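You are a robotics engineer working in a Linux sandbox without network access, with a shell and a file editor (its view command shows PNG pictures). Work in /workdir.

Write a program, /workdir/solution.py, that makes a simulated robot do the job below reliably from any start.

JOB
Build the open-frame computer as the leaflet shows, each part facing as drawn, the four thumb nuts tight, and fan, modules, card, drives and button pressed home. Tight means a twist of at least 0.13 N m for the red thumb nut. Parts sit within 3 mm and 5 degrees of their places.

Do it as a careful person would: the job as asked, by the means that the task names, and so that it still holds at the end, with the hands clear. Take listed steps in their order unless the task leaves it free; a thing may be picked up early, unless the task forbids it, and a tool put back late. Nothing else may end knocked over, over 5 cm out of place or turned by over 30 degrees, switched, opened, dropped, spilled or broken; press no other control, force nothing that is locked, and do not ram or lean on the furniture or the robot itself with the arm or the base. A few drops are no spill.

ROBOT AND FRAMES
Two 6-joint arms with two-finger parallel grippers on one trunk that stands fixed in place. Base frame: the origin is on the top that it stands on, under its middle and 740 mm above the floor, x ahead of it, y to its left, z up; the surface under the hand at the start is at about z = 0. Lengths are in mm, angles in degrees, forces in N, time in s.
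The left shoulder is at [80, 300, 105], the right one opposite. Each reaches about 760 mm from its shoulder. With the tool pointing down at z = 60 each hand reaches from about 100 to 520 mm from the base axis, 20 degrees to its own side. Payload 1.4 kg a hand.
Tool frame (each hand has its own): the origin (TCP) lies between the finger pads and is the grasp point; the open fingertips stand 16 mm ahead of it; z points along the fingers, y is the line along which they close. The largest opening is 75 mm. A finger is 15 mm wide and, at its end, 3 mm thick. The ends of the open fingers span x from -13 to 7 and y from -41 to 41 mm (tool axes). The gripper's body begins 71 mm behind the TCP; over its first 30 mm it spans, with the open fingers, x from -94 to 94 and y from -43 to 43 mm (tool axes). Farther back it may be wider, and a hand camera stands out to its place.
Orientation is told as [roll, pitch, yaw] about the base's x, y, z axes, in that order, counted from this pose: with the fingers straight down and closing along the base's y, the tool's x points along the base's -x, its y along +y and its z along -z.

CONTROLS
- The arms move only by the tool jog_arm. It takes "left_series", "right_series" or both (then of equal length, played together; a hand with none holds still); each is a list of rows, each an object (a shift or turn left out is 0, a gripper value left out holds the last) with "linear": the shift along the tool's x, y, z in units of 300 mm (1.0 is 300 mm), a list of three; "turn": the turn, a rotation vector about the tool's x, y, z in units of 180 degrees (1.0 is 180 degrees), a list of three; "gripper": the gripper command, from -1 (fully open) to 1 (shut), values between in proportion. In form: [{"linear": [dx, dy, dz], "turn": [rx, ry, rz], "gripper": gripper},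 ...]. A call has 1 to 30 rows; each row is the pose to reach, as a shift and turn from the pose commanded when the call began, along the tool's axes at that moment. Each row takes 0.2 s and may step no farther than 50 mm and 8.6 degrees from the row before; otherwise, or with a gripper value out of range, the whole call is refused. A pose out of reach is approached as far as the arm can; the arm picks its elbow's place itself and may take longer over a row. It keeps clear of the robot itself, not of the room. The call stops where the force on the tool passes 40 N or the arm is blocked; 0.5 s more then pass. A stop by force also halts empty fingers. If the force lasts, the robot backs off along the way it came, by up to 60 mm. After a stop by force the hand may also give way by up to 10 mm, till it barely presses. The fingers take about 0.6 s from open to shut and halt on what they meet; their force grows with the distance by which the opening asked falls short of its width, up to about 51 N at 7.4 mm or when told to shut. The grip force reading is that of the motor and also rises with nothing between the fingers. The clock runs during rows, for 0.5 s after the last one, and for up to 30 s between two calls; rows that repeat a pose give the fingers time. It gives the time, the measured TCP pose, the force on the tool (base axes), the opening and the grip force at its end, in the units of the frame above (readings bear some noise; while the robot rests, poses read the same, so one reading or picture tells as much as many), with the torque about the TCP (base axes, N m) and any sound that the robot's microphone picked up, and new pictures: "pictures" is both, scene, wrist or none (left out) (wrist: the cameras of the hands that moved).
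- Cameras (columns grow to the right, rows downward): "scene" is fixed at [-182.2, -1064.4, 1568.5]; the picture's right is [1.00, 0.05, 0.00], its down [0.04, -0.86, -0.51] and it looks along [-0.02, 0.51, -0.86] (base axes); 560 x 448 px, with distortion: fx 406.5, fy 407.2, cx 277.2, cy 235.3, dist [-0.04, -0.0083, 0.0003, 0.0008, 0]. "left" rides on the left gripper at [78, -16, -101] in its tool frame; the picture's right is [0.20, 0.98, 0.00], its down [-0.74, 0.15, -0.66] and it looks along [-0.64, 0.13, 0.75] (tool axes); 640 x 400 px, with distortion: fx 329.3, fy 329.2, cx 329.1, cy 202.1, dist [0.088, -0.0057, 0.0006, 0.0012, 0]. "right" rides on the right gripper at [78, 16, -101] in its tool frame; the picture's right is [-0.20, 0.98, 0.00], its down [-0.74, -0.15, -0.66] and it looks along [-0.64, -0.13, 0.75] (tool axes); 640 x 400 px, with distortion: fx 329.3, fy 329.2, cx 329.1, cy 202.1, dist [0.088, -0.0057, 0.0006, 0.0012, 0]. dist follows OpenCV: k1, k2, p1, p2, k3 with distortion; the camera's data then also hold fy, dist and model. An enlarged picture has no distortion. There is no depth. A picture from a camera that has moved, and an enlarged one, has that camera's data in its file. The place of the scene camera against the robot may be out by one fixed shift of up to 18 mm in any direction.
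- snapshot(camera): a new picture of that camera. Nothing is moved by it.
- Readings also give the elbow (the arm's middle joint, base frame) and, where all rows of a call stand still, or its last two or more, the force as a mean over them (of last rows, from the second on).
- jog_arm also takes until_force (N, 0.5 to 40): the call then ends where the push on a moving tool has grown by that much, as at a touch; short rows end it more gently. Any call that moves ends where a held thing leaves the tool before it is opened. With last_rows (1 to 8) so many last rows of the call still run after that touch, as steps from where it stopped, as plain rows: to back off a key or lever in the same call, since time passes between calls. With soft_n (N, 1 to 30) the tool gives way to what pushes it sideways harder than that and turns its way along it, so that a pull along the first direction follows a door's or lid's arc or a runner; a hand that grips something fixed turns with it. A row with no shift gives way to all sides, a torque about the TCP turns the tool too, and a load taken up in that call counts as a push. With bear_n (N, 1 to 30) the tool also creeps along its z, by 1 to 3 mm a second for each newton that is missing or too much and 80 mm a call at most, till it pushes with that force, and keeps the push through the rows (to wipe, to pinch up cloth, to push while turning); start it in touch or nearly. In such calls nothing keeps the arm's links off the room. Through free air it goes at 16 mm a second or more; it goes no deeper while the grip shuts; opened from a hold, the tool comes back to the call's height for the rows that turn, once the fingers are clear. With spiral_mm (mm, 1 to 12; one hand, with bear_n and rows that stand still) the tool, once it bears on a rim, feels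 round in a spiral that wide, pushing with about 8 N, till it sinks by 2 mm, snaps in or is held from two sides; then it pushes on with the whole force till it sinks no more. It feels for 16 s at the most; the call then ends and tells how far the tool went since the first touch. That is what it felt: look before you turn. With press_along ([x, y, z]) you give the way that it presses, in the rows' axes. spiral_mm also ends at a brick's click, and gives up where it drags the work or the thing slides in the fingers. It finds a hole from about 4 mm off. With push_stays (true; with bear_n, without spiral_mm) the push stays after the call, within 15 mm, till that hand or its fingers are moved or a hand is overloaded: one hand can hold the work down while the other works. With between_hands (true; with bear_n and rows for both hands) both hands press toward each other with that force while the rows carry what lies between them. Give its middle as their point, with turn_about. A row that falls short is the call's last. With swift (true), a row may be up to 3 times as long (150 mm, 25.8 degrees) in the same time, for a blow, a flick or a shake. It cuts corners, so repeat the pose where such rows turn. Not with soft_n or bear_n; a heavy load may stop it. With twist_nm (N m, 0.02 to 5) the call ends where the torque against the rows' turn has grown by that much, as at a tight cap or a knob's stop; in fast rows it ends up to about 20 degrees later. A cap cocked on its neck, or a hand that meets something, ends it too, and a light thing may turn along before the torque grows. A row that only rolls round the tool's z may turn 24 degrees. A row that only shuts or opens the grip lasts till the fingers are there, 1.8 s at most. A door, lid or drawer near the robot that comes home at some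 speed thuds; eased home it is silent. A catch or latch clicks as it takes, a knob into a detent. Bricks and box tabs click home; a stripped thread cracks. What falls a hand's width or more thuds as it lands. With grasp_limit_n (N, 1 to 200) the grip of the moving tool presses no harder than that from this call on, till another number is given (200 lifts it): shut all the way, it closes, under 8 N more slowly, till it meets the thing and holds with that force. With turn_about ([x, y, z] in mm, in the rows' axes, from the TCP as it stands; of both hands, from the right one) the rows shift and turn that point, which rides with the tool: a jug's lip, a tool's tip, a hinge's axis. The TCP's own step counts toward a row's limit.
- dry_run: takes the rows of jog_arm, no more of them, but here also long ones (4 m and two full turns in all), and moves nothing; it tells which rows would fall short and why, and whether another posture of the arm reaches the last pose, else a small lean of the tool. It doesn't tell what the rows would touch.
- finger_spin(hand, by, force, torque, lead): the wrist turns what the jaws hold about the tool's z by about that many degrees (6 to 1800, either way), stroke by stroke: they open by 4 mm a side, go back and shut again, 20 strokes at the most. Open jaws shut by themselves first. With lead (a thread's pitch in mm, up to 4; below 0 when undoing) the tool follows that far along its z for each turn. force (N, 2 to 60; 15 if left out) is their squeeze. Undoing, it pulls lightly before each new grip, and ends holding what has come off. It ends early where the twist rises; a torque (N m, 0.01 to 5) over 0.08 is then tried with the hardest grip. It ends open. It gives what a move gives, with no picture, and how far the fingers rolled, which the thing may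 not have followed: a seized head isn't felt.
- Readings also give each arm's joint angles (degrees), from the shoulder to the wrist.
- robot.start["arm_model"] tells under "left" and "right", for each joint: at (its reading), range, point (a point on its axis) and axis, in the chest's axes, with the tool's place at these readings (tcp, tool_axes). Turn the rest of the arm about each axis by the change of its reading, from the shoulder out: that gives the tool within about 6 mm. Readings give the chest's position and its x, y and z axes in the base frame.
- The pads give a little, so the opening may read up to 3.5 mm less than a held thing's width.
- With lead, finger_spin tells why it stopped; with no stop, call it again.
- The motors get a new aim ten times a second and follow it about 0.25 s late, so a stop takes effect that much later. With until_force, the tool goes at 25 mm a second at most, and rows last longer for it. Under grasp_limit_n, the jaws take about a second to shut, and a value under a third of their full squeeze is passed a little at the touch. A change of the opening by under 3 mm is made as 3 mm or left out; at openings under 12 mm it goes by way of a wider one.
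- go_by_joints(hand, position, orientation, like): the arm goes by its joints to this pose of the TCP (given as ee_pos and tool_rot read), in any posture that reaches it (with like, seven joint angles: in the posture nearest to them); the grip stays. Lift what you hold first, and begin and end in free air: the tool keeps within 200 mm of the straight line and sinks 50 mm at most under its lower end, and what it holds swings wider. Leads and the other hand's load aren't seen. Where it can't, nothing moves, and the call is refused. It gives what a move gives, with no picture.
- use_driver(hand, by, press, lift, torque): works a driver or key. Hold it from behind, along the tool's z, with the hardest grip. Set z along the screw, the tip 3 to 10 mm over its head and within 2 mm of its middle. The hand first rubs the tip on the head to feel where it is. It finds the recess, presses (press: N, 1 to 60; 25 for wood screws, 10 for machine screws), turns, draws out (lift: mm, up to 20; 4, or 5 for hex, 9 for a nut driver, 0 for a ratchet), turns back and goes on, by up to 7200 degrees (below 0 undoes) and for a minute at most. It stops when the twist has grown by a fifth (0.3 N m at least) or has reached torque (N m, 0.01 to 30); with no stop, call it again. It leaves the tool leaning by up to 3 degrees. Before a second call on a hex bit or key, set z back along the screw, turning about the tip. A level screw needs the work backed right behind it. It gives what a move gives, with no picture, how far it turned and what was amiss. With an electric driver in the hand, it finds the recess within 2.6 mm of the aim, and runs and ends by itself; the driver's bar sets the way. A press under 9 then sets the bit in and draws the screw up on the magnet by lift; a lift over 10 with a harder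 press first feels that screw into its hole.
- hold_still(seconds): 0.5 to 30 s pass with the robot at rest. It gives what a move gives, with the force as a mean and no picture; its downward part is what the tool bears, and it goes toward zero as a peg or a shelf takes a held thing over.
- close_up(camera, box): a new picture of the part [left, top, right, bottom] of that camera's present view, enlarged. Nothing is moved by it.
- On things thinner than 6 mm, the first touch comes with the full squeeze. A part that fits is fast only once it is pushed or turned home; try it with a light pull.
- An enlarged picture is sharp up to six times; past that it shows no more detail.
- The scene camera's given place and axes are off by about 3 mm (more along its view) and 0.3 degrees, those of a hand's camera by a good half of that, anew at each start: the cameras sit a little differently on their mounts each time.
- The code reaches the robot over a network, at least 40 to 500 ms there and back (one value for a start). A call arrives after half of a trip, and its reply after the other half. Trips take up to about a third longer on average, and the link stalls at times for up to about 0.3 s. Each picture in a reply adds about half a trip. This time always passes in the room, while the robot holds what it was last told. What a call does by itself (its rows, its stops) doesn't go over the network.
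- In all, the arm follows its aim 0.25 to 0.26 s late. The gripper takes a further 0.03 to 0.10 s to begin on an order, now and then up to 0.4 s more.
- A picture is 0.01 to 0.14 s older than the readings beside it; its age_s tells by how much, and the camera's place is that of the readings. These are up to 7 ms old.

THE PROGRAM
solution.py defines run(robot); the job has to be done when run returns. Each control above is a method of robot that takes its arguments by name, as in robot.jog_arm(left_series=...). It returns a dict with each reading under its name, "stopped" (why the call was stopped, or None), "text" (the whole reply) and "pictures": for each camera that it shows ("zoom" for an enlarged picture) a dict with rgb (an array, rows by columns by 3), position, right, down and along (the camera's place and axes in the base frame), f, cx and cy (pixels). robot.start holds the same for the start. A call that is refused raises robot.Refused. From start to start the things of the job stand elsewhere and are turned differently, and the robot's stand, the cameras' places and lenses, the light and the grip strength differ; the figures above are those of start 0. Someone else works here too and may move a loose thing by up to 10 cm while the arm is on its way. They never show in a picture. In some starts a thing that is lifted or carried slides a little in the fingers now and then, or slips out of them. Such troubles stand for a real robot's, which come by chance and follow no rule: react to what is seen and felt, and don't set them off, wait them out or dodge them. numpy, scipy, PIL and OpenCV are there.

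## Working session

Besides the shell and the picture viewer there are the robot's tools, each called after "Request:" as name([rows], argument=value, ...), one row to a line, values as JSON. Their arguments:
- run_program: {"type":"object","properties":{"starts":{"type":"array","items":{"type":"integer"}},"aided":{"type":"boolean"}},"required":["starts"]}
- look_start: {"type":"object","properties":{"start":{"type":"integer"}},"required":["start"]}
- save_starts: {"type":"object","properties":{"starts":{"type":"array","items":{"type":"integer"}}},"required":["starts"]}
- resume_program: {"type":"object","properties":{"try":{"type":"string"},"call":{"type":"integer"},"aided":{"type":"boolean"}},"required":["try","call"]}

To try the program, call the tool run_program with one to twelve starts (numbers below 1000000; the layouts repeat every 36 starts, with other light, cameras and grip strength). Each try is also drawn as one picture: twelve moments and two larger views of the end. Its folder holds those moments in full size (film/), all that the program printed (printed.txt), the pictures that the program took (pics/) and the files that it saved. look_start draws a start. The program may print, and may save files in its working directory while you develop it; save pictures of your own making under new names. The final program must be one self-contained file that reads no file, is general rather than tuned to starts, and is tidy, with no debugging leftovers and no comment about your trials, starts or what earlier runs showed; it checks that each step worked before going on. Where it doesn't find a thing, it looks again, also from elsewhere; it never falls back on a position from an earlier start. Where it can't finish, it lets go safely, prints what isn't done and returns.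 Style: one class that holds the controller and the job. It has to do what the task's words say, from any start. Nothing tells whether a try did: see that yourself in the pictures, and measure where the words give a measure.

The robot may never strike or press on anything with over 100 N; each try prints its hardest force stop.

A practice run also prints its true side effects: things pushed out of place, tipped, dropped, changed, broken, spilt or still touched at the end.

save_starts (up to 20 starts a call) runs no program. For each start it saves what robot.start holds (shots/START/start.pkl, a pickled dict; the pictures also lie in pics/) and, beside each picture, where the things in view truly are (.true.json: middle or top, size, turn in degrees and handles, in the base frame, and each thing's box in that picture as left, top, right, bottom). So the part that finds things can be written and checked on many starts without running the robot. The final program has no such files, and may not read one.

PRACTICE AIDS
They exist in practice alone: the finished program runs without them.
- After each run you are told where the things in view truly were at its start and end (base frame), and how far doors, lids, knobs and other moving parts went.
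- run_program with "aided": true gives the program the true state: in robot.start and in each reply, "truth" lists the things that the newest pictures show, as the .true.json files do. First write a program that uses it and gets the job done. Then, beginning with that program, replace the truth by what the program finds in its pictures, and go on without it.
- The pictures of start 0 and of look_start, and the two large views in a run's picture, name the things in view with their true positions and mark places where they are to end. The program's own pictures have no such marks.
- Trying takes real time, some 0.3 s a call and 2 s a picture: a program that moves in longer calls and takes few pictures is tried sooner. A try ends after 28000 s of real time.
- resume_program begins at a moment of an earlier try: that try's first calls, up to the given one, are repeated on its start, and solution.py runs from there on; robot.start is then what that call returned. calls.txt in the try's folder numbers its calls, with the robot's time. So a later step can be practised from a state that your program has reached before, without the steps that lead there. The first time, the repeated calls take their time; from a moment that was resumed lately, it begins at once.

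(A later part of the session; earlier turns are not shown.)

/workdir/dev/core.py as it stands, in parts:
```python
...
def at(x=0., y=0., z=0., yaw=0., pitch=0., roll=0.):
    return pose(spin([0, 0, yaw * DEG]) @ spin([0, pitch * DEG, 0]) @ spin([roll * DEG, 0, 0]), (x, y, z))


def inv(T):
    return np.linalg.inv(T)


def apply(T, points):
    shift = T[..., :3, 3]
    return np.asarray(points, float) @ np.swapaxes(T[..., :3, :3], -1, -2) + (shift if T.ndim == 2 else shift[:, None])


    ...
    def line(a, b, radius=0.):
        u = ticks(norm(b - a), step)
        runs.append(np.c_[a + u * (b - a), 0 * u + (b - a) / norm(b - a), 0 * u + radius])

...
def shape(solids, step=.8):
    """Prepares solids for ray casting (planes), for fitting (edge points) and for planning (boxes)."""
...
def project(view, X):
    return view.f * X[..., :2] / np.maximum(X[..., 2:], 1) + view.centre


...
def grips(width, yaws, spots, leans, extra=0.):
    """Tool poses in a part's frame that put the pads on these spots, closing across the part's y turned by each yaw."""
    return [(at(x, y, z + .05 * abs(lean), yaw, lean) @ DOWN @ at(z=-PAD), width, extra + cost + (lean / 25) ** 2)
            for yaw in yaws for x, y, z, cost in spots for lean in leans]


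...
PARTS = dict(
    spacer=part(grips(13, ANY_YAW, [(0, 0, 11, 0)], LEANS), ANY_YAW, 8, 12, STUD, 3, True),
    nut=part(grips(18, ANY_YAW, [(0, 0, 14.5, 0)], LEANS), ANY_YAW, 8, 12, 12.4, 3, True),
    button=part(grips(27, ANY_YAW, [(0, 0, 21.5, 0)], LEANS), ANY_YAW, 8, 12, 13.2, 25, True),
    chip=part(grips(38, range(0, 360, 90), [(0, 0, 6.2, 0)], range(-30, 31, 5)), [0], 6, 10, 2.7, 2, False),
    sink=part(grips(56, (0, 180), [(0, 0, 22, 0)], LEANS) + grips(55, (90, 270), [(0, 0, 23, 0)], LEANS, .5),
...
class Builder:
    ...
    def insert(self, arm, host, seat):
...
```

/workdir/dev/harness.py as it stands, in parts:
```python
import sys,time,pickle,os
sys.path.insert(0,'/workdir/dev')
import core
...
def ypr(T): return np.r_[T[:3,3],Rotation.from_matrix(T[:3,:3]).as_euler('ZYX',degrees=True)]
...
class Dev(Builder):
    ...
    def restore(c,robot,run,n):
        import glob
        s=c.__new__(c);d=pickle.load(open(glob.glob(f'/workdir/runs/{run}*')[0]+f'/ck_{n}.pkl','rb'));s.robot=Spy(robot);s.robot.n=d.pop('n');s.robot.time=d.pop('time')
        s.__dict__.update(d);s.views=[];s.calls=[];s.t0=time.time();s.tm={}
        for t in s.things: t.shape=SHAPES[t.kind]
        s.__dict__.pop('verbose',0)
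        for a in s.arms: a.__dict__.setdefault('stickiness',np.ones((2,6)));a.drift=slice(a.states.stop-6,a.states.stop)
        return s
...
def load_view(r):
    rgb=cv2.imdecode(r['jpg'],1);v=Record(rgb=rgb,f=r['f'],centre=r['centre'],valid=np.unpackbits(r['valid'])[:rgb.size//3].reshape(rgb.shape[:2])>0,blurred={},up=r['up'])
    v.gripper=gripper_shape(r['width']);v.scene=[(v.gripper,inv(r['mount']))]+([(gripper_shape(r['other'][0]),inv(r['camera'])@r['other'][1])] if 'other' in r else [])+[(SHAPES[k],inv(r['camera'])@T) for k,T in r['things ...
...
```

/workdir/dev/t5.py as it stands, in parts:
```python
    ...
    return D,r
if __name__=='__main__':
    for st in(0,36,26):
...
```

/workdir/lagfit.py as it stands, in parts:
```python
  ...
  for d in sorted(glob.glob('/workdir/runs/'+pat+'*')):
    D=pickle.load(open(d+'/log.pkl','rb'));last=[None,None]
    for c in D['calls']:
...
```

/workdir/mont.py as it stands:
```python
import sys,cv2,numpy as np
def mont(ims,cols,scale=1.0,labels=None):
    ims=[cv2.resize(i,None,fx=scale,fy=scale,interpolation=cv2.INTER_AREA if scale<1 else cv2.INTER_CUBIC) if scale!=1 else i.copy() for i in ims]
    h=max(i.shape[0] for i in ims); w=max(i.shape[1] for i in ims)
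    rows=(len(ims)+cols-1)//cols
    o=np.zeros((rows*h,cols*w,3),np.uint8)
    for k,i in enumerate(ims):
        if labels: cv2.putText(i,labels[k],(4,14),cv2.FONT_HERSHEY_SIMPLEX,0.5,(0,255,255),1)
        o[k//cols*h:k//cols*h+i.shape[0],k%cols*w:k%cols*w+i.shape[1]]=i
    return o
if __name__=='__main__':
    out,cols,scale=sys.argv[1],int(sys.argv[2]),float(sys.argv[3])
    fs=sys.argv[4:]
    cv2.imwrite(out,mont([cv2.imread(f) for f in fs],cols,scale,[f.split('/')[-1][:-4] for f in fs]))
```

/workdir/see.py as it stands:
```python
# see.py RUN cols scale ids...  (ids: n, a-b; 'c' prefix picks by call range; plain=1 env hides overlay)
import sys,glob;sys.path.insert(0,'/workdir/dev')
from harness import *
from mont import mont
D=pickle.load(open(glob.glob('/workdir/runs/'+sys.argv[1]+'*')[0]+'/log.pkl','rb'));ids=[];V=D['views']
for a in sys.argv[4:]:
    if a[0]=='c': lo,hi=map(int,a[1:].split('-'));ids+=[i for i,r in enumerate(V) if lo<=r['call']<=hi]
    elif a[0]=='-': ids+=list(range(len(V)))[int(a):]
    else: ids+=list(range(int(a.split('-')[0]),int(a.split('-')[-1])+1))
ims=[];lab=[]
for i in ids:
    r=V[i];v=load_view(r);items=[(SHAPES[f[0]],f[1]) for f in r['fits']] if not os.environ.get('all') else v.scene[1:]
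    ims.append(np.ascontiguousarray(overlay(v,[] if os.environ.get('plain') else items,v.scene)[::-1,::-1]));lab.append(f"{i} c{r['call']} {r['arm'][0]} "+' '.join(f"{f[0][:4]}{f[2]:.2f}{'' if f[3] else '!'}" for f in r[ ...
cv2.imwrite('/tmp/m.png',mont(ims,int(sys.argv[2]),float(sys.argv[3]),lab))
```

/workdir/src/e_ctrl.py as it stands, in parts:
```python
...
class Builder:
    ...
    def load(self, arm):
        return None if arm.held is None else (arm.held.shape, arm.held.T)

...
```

View /tmp/m.png

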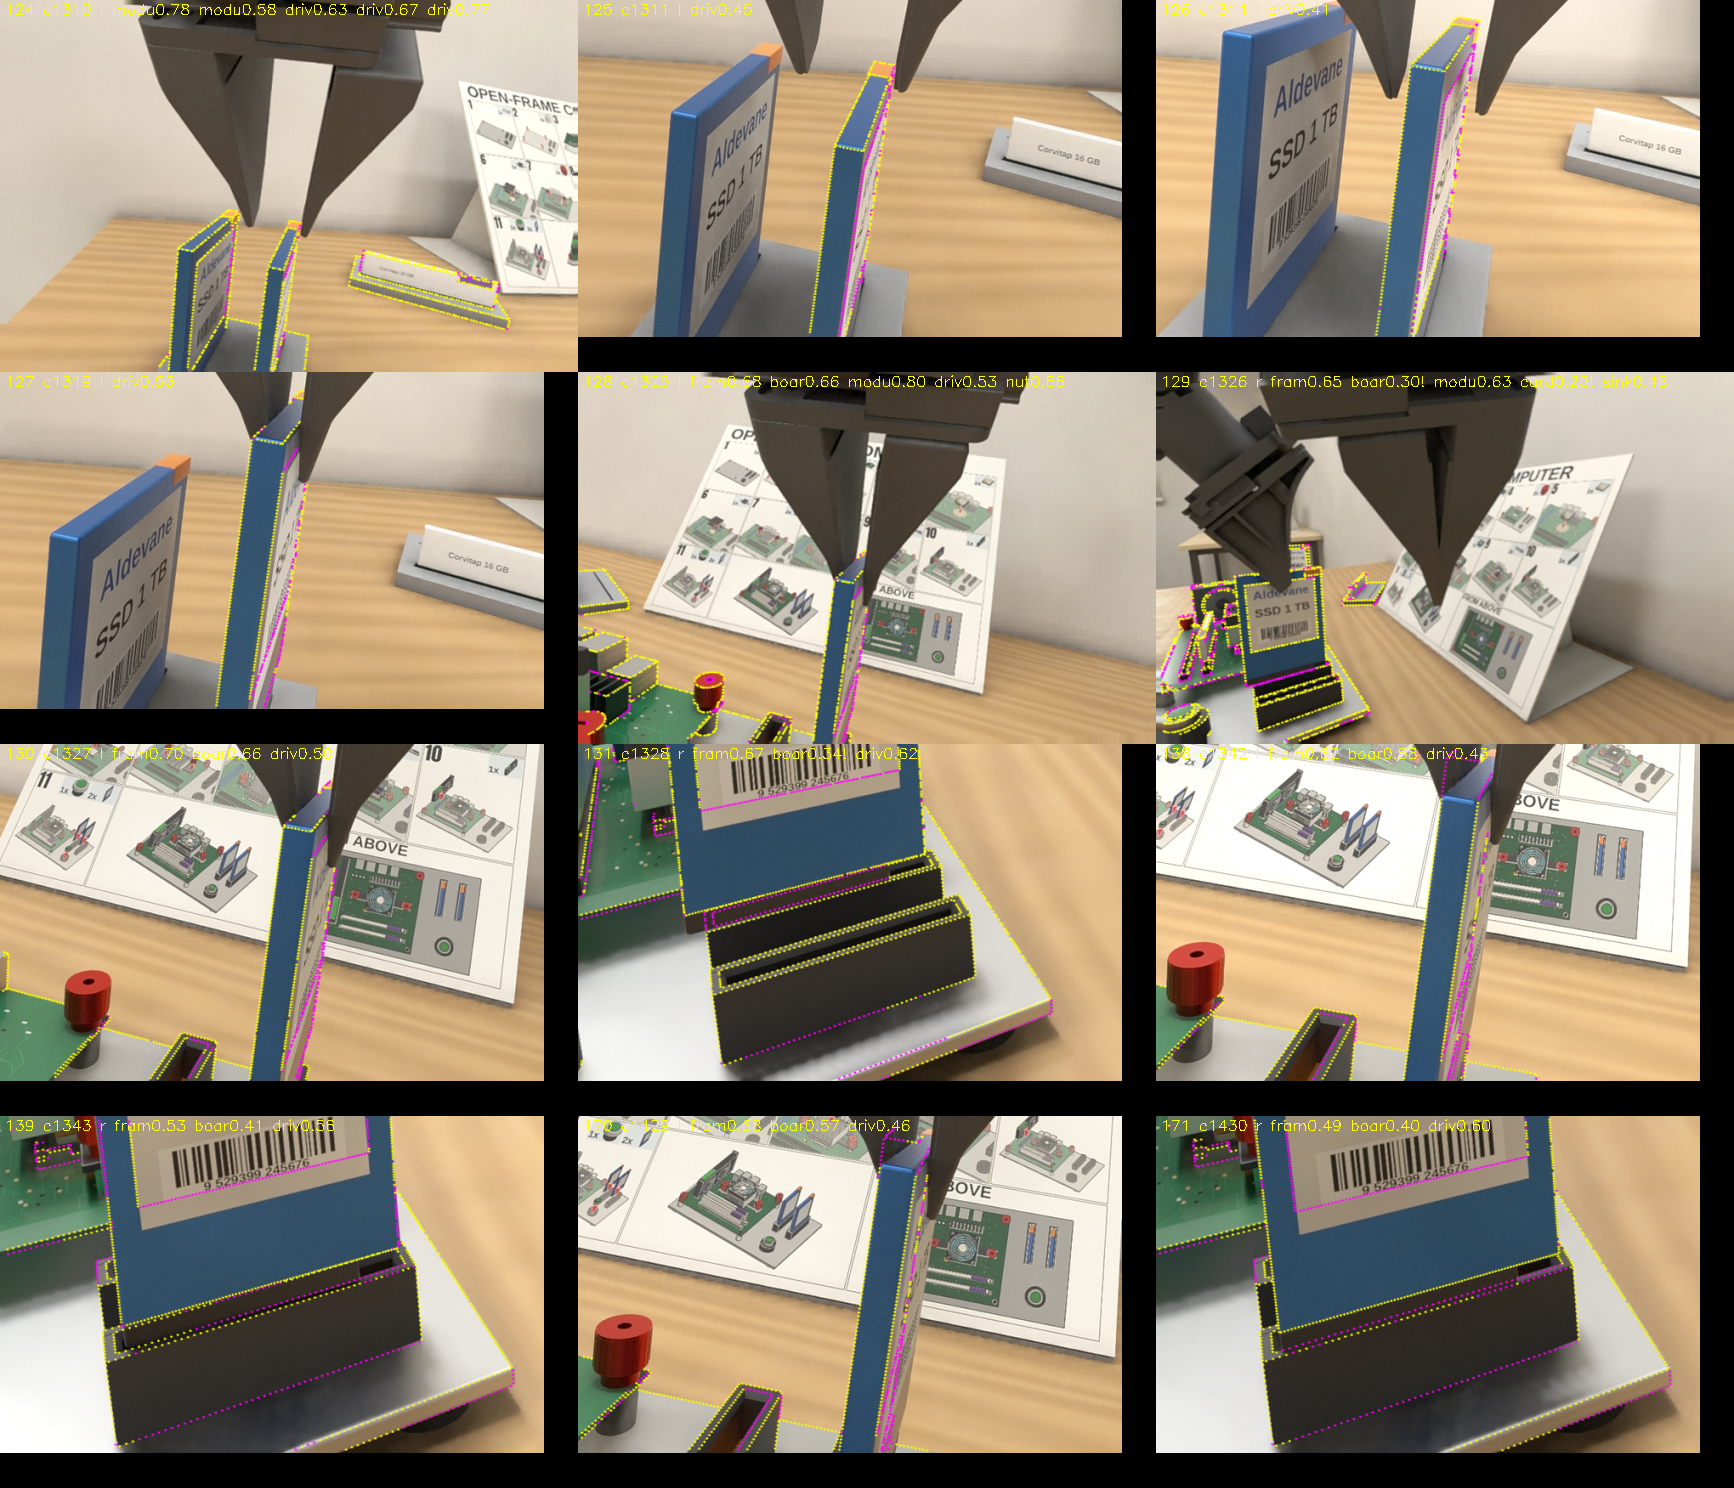

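```bash
cd /workdir; cat > rect.py <<'E'
# rect.py RUN view kind plane(x|y|z)=val u0 u1 v0 v1 [index] ; several specs separated by '/'
import sys,glob;sys.path.insert(0,'/workdir/dev')
from harness import *
def rect(D,i,kind,plane,u0,u1,v0,v1,idx=0,s=None):
    r=D['views'][i];v=load_view(r);fs=[f for f in r['fits'] if f[0]==kind];M=fs[idx][1]
    ax='xyz'.index(plane[0]);val=float(plane[2:]);a,b={0:(1,2),1:(0,2),2:(0,1)}[ax];s=s or 800/max(u1-u0,v1-v0)
    U,V=np.meshgrid(np.arange(u0,u1,1/s),np.arange(v1,v0,-1/s));P=np.zeros(U.shape+(3,));P[...,a]=U;P[...,b]=V;P[...,ax]=val
    uv=project(v,apply(M,P.reshape(-1,3))).reshape(U.shape+(2,)).astype(np.float32)
    o=cv2.remap((255*(v.rgb[...,::-1]/255.)**.6).astype(np.uint8),uv,None,cv2.INTER_CUBIC)
    g=o.copy()
    for u in range(int(np.ceil(u0/10))*10,int(u1),10): cv2.line(g,(int((u-u0)*s),0),(int((u-u0)*s),o.shape[0]),(0,255,255),1)
    for w in range(int(np.ceil(v0/10))*10,int(v1),10): cv2.line(g,(0,int((v1-w)*s)),(o.shape[1],int((v1-w)*s)),(0,255,255),1)
    o=cv2.addWeighted(o,.65,g,.35,0)
    for u in range(int(np.ceil(u0/10))*10,int(u1),10): cv2.putText(o,str(u),(int((u-u0)*s)+1,o.shape[0]-4),0,.4,(0,0,255),1)
    for w in range(int(np.ceil(v0/10))*10,int(v1),10): cv2.putText(o,str(w),(1,int((v1-w)*s)-2),0,.4,(0,0,255),1)
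    return o
if __name__=='__main__':
    from mont import mont
    ims=[]
    for spec in ' '.join(sys.argv[2:]).split('/'):
        a=spec.split();D=pickle.load(open(glob.glob('/workdir/runs/'+a[0]+'*')[0]+'/log.pkl','rb'))
        ims.append(rect(D,int(a[1]),a[2],a[3],*map(float,a[4:8]),*map(int,a[8:])))
    cv2.imwrite('/tmp/m.png',mont(ims,int(sys.argv[1]),1.,['']*len(ims)))
E
python - <<'E'
import pickle
D=pickle.load(open('/workdir/runs/032_start21/log.pkl','rb'))
seen={}
for v in D['views']:
    for t in v['truth']:
        if t['name'] not in seen: seen[t['name']]=1;print({k:t[k] for k in t if k!='box'})
E
python rect.py 2 032 129 drive x=3.3 -50 50 -20 110 / 032 131 drive x=3.3 -50 50 -25 50 / 032 124 drive x=3.3 -50 50 -10 110 0 / 032 124 drive x=3.3 -50 50 -10 110 1
```

```text
{'name': 'open frame', 'centre': [303.0, 52.0, 23.0], 'size': [336.0, 196.0, 46.0], 'yaw': -88.0, 'tilt': 0, 'foot_top_z': [0.0, 46.0]}
{'name': 'green motherboard', 'centre': [301.0, 104.0, 48.0], 'size': [203.0, 170.0, 32.0], 'yaw': -88.0, 'tilt': 0, 'foot_top_z': [32.0, 64.0]}
{'name': 'heat sink', 'centre': [310.0, 83.0, 59.0], 'size': [128.0, 56.0, 35.0], 'yaw': -89.0, 'tilt': 0, 'foot_top_z': [41.0, 76.0]}
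{'name': 'heat sink fan', 'centre': [272.0, 607.0, 8.0], 'size': [56.0, 56.0, 15.0], 'yaw': 88.0, 'tilt': 0, 'foot_top_z': [0.0, 15.0]}
{'name': 'ram module', 'centre': [529.0, 335.0, 21.0], 'size': [133.0, 7.0, 34.0], 'yaw': -121.0, 'tilt': 4, 'foot_top_z': [4.0, 38.0]}
{'name': 'graphics card', 'centre': [280.0, -466.0, 42.0], 'size': [18.0, 144.0, 76.0], 'yaw': -117.0, 'tilt': 2, 'foot_top_z': [4.0, 80.0]}
{'name': 'solid-state drive', 'centre': [409.0, 527.0, 54.0], 'size': [7.0, 70.0, 100.0], 'yaw': -111.0, 'tilt': 0, 'foot_top_z': [4.0, 104.0]}
{'name': 'drive stand', 'centre': [416.0, 546.0, 11.0], 'size': [80.0, 90.0, 22.0], 'yaw': -111.0, 'tilt': 0, 'foot_top_z': [0.0, 22.0]}
{'name': 'card stand', 'centre': [283.0, -469.0, 8.0], 'size': [60.0, 120.0, 15.0], 'yaw': -117.0, 'tilt': 0, 'foot_top_z': [0.0, 15.0]}
{'name': 'motherboard rest', 'centre': [305.0, 353.0, 10.0], 'size': [136.0, 140.0, 20.0], 'yaw': -89.0, 'tilt': 0, 'foot_top_z': [0.0, 20.0]}
{'name': 'module stand', 'centre': [546.0, 325.0, 5.0], 'size': [152.0, 70.0, 10.0], 'yaw': -121.0, 'tilt': 0, 'foot_top_z': [0.0, 11.0]}
{'name': 'white spacer', 'centre': [382.0, 207.0, 24.0], 'size': [13.0, 13.0, 16.0], 'yaw': 77.0, 'tilt': 0, 'foot_top_z': [16.0, 32.0]}
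{'name': 'red thumb nut', 'centre': [308.0, 138.0, 58.0], 'size': [18.0, 18.0, 20.0], 'yaw': -152.0, 'tilt': 0, 'foot_top_z': [48.0, 68.0]}
{'name': 'start button', 'centre': [483.0, -120.0, 12.0], 'size': [27.0, 27.0, 24.0], 'yaw': 91.0, 'tilt': 0, 'foot_top_z': [0.0, 24.0]}
{'name': 'computer leaflet', 'centre': [632.0, 10.0, 133.0], 'size': [420.0, 193.0, 265.0], 'yaw': -90.0, 'tilt': 0, 'foot_top_z': [0.0, 265.0]}
{'name': 'cpu chip', 'centre': [310.0, 83.0, 39.0], 'size': [38.0, 38.0, 4.0], 'yaw': -88.0, 'tilt': 0, 'foot_top_z': [37.0, 41.0]}
{'name': 'chip stand', 'centre': [283.0, -230.0, 7.0], 'size': [48.0, 48.0, 14.0], 'yaw': -76.0, 'tilt': 0, 'foot_top_z': [0.0, 14.0]}
```

View /tmp/m.png

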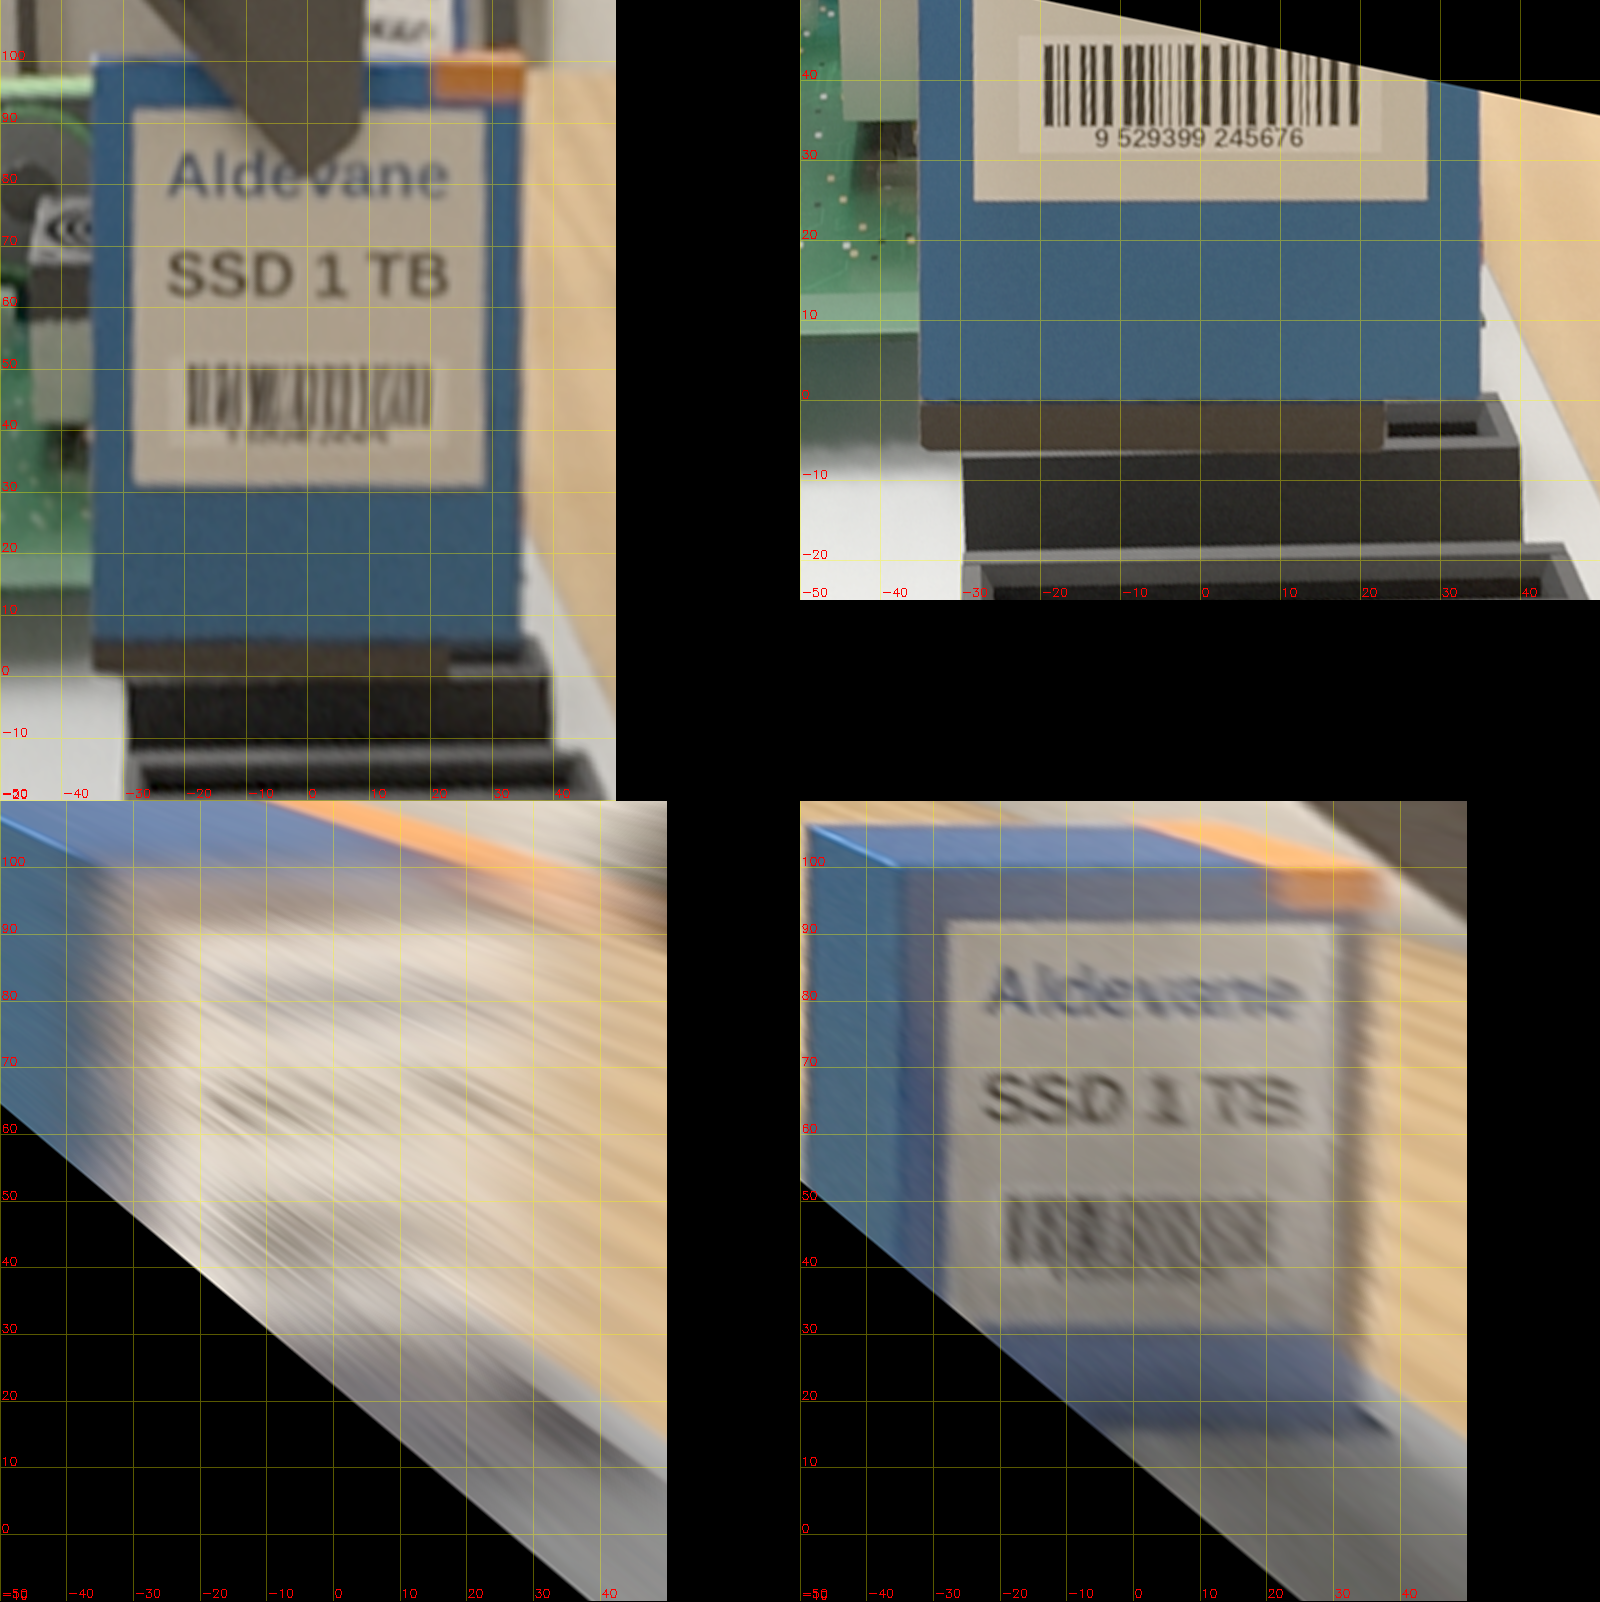

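```bash
cd /workdir; cat > /tmp/b.py <<'E'
import sys;sys.path.insert(0,'/workdir/dev')
from harness import *
D=pickle.load(open('/workdir/runs/032_start21/log.pkl','rb'))
g=PARTS['drive'].grips[2]
for i in (124,125,126,127,128,130,132,134):
    v=D['views'][i]
    for f in v['fits']:
        if f[0]=='drive': print(i,ypr(inv(v['mount']@f[1])@at(z=9)),ypr(inv(v['mount']@f[4])@at(z=9))[:3],f[2], 'world',ypr(v['camera']@f[1])[:3])
print(ypr(g@at(z=9)))
E
python /tmp/b.py; python see.py 032 3 .85 70-77 96 97 100 101
```

```text
124 [ -3.12 -25.57 120.87 -89.81  39.36 179.67] [ -2.46 -26.26 120.95] 0.6297367369191204 world [408.31 528.46   4.68]
124 [ 37.08 -26.55 120.71 -90.24  39.59 179.71] [ 37.13 -26.3  121.25] 0.6734015375387324 world [423.34 566.04   4.71]
125 [ -3.01 -25.63 120.67 -89.85  39.41 179.85] [ -2.79 -26.3  121.16] 0.45244670714886404 world [408.6  528.7    4.84]
126 [ -2.2    0.11  89.58 -89.7   39.74 179.99] [-1.04 -0.85 90.18] 0.40714205160523836 world [408.42 528.5    5.01]
127 [   1.32   -9.25   92.04  -88.8    39.06 -179.23] [ 0.   -0.66 90.44] 0.526715621894805 world [418.19 524.75  32.2 ]
128 [   1.27  -10.22   92.48  -88.54   38.92 -179.26] [ 0.91 -8.06 90.9 ] 0.5326108640446875 world [350.75 -82.54  57.82]
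130 [   1.32  -10.23   92.4   -88.42   38.89 -179.32] [ 1.16 -0.71 90.03] 0.5018051106842311 world [351.03 -82.58  57.72]
132 [   1.74   -7.08   82.58  -90.69   38.46 -179.15] [ 1.31 -0.96 83.55] 0.4464897076668732 world [354.3  -79.43  46.95]
134 [   2.34   -3.06   83.87  -93.63   42.   -179.97] [ 1.74 -0.83 83.06] 0.4131568335678153 world [346.71 -81.33  46.21]
[  0.   0.  90. -90.  40. 180.]
```

View /tmp/m.png

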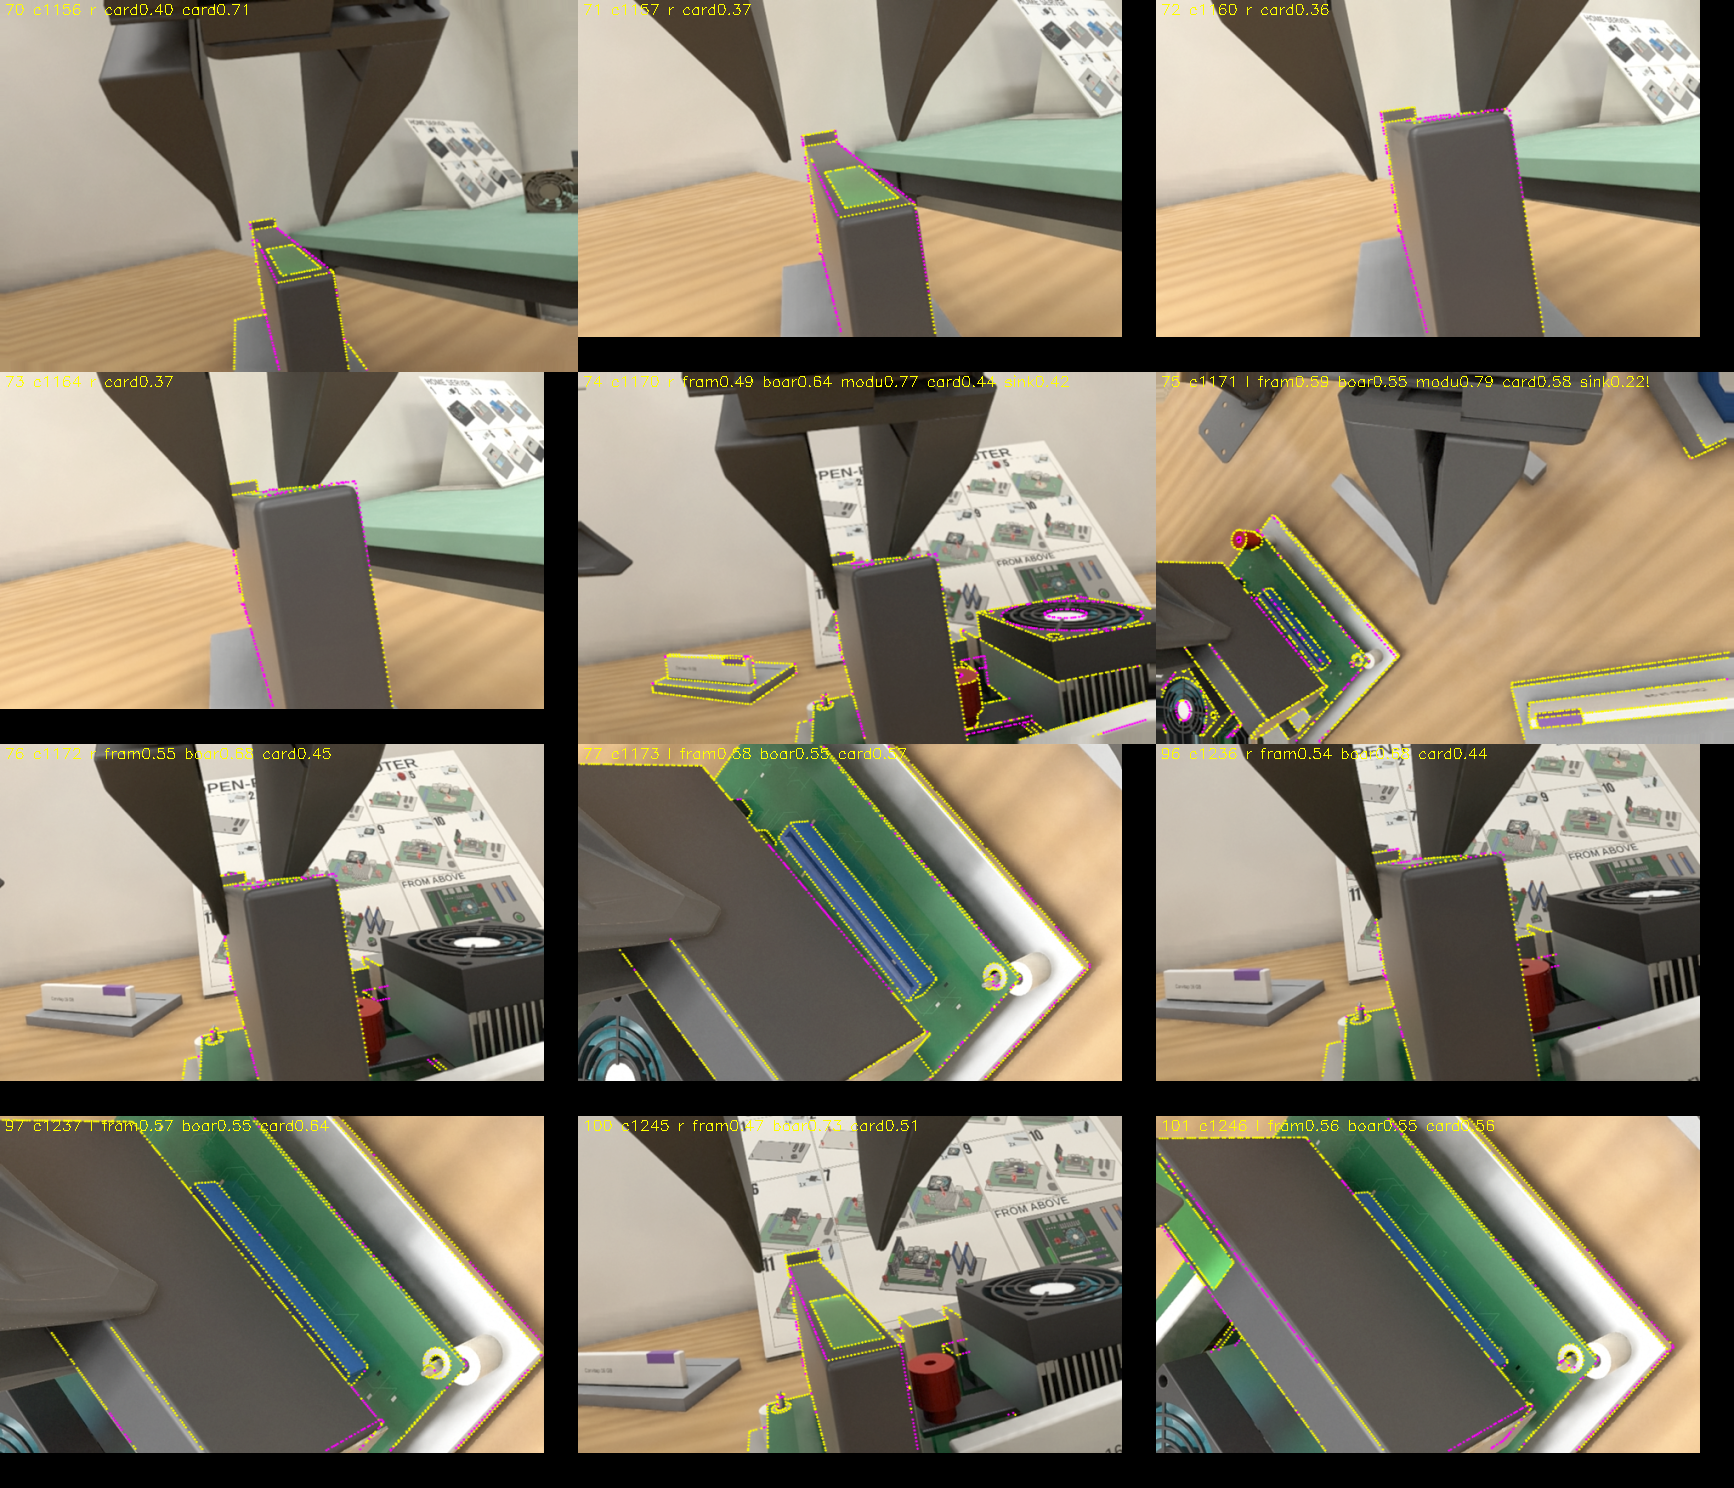

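```bash
cd /workdir; python rect.py 2 032 63 module y=-0.65 -75 75 -10 45 / 032 27 module y=-0.65 -75 75 -10 45 / 032 63 module y=-3.3 -75 75 -10 45 / 032 74 module y=-3.3 -75 75 -10 45 / 032 21 module z=34 10 75 -15 15 / 032 77 card x=-8.15 -80 80 -10 85 / 032 77 card x=-0.8 -80 80 -10 85 / 032 101 card z=70.1 -25 25 -80 80
```

```text
(no output)
```

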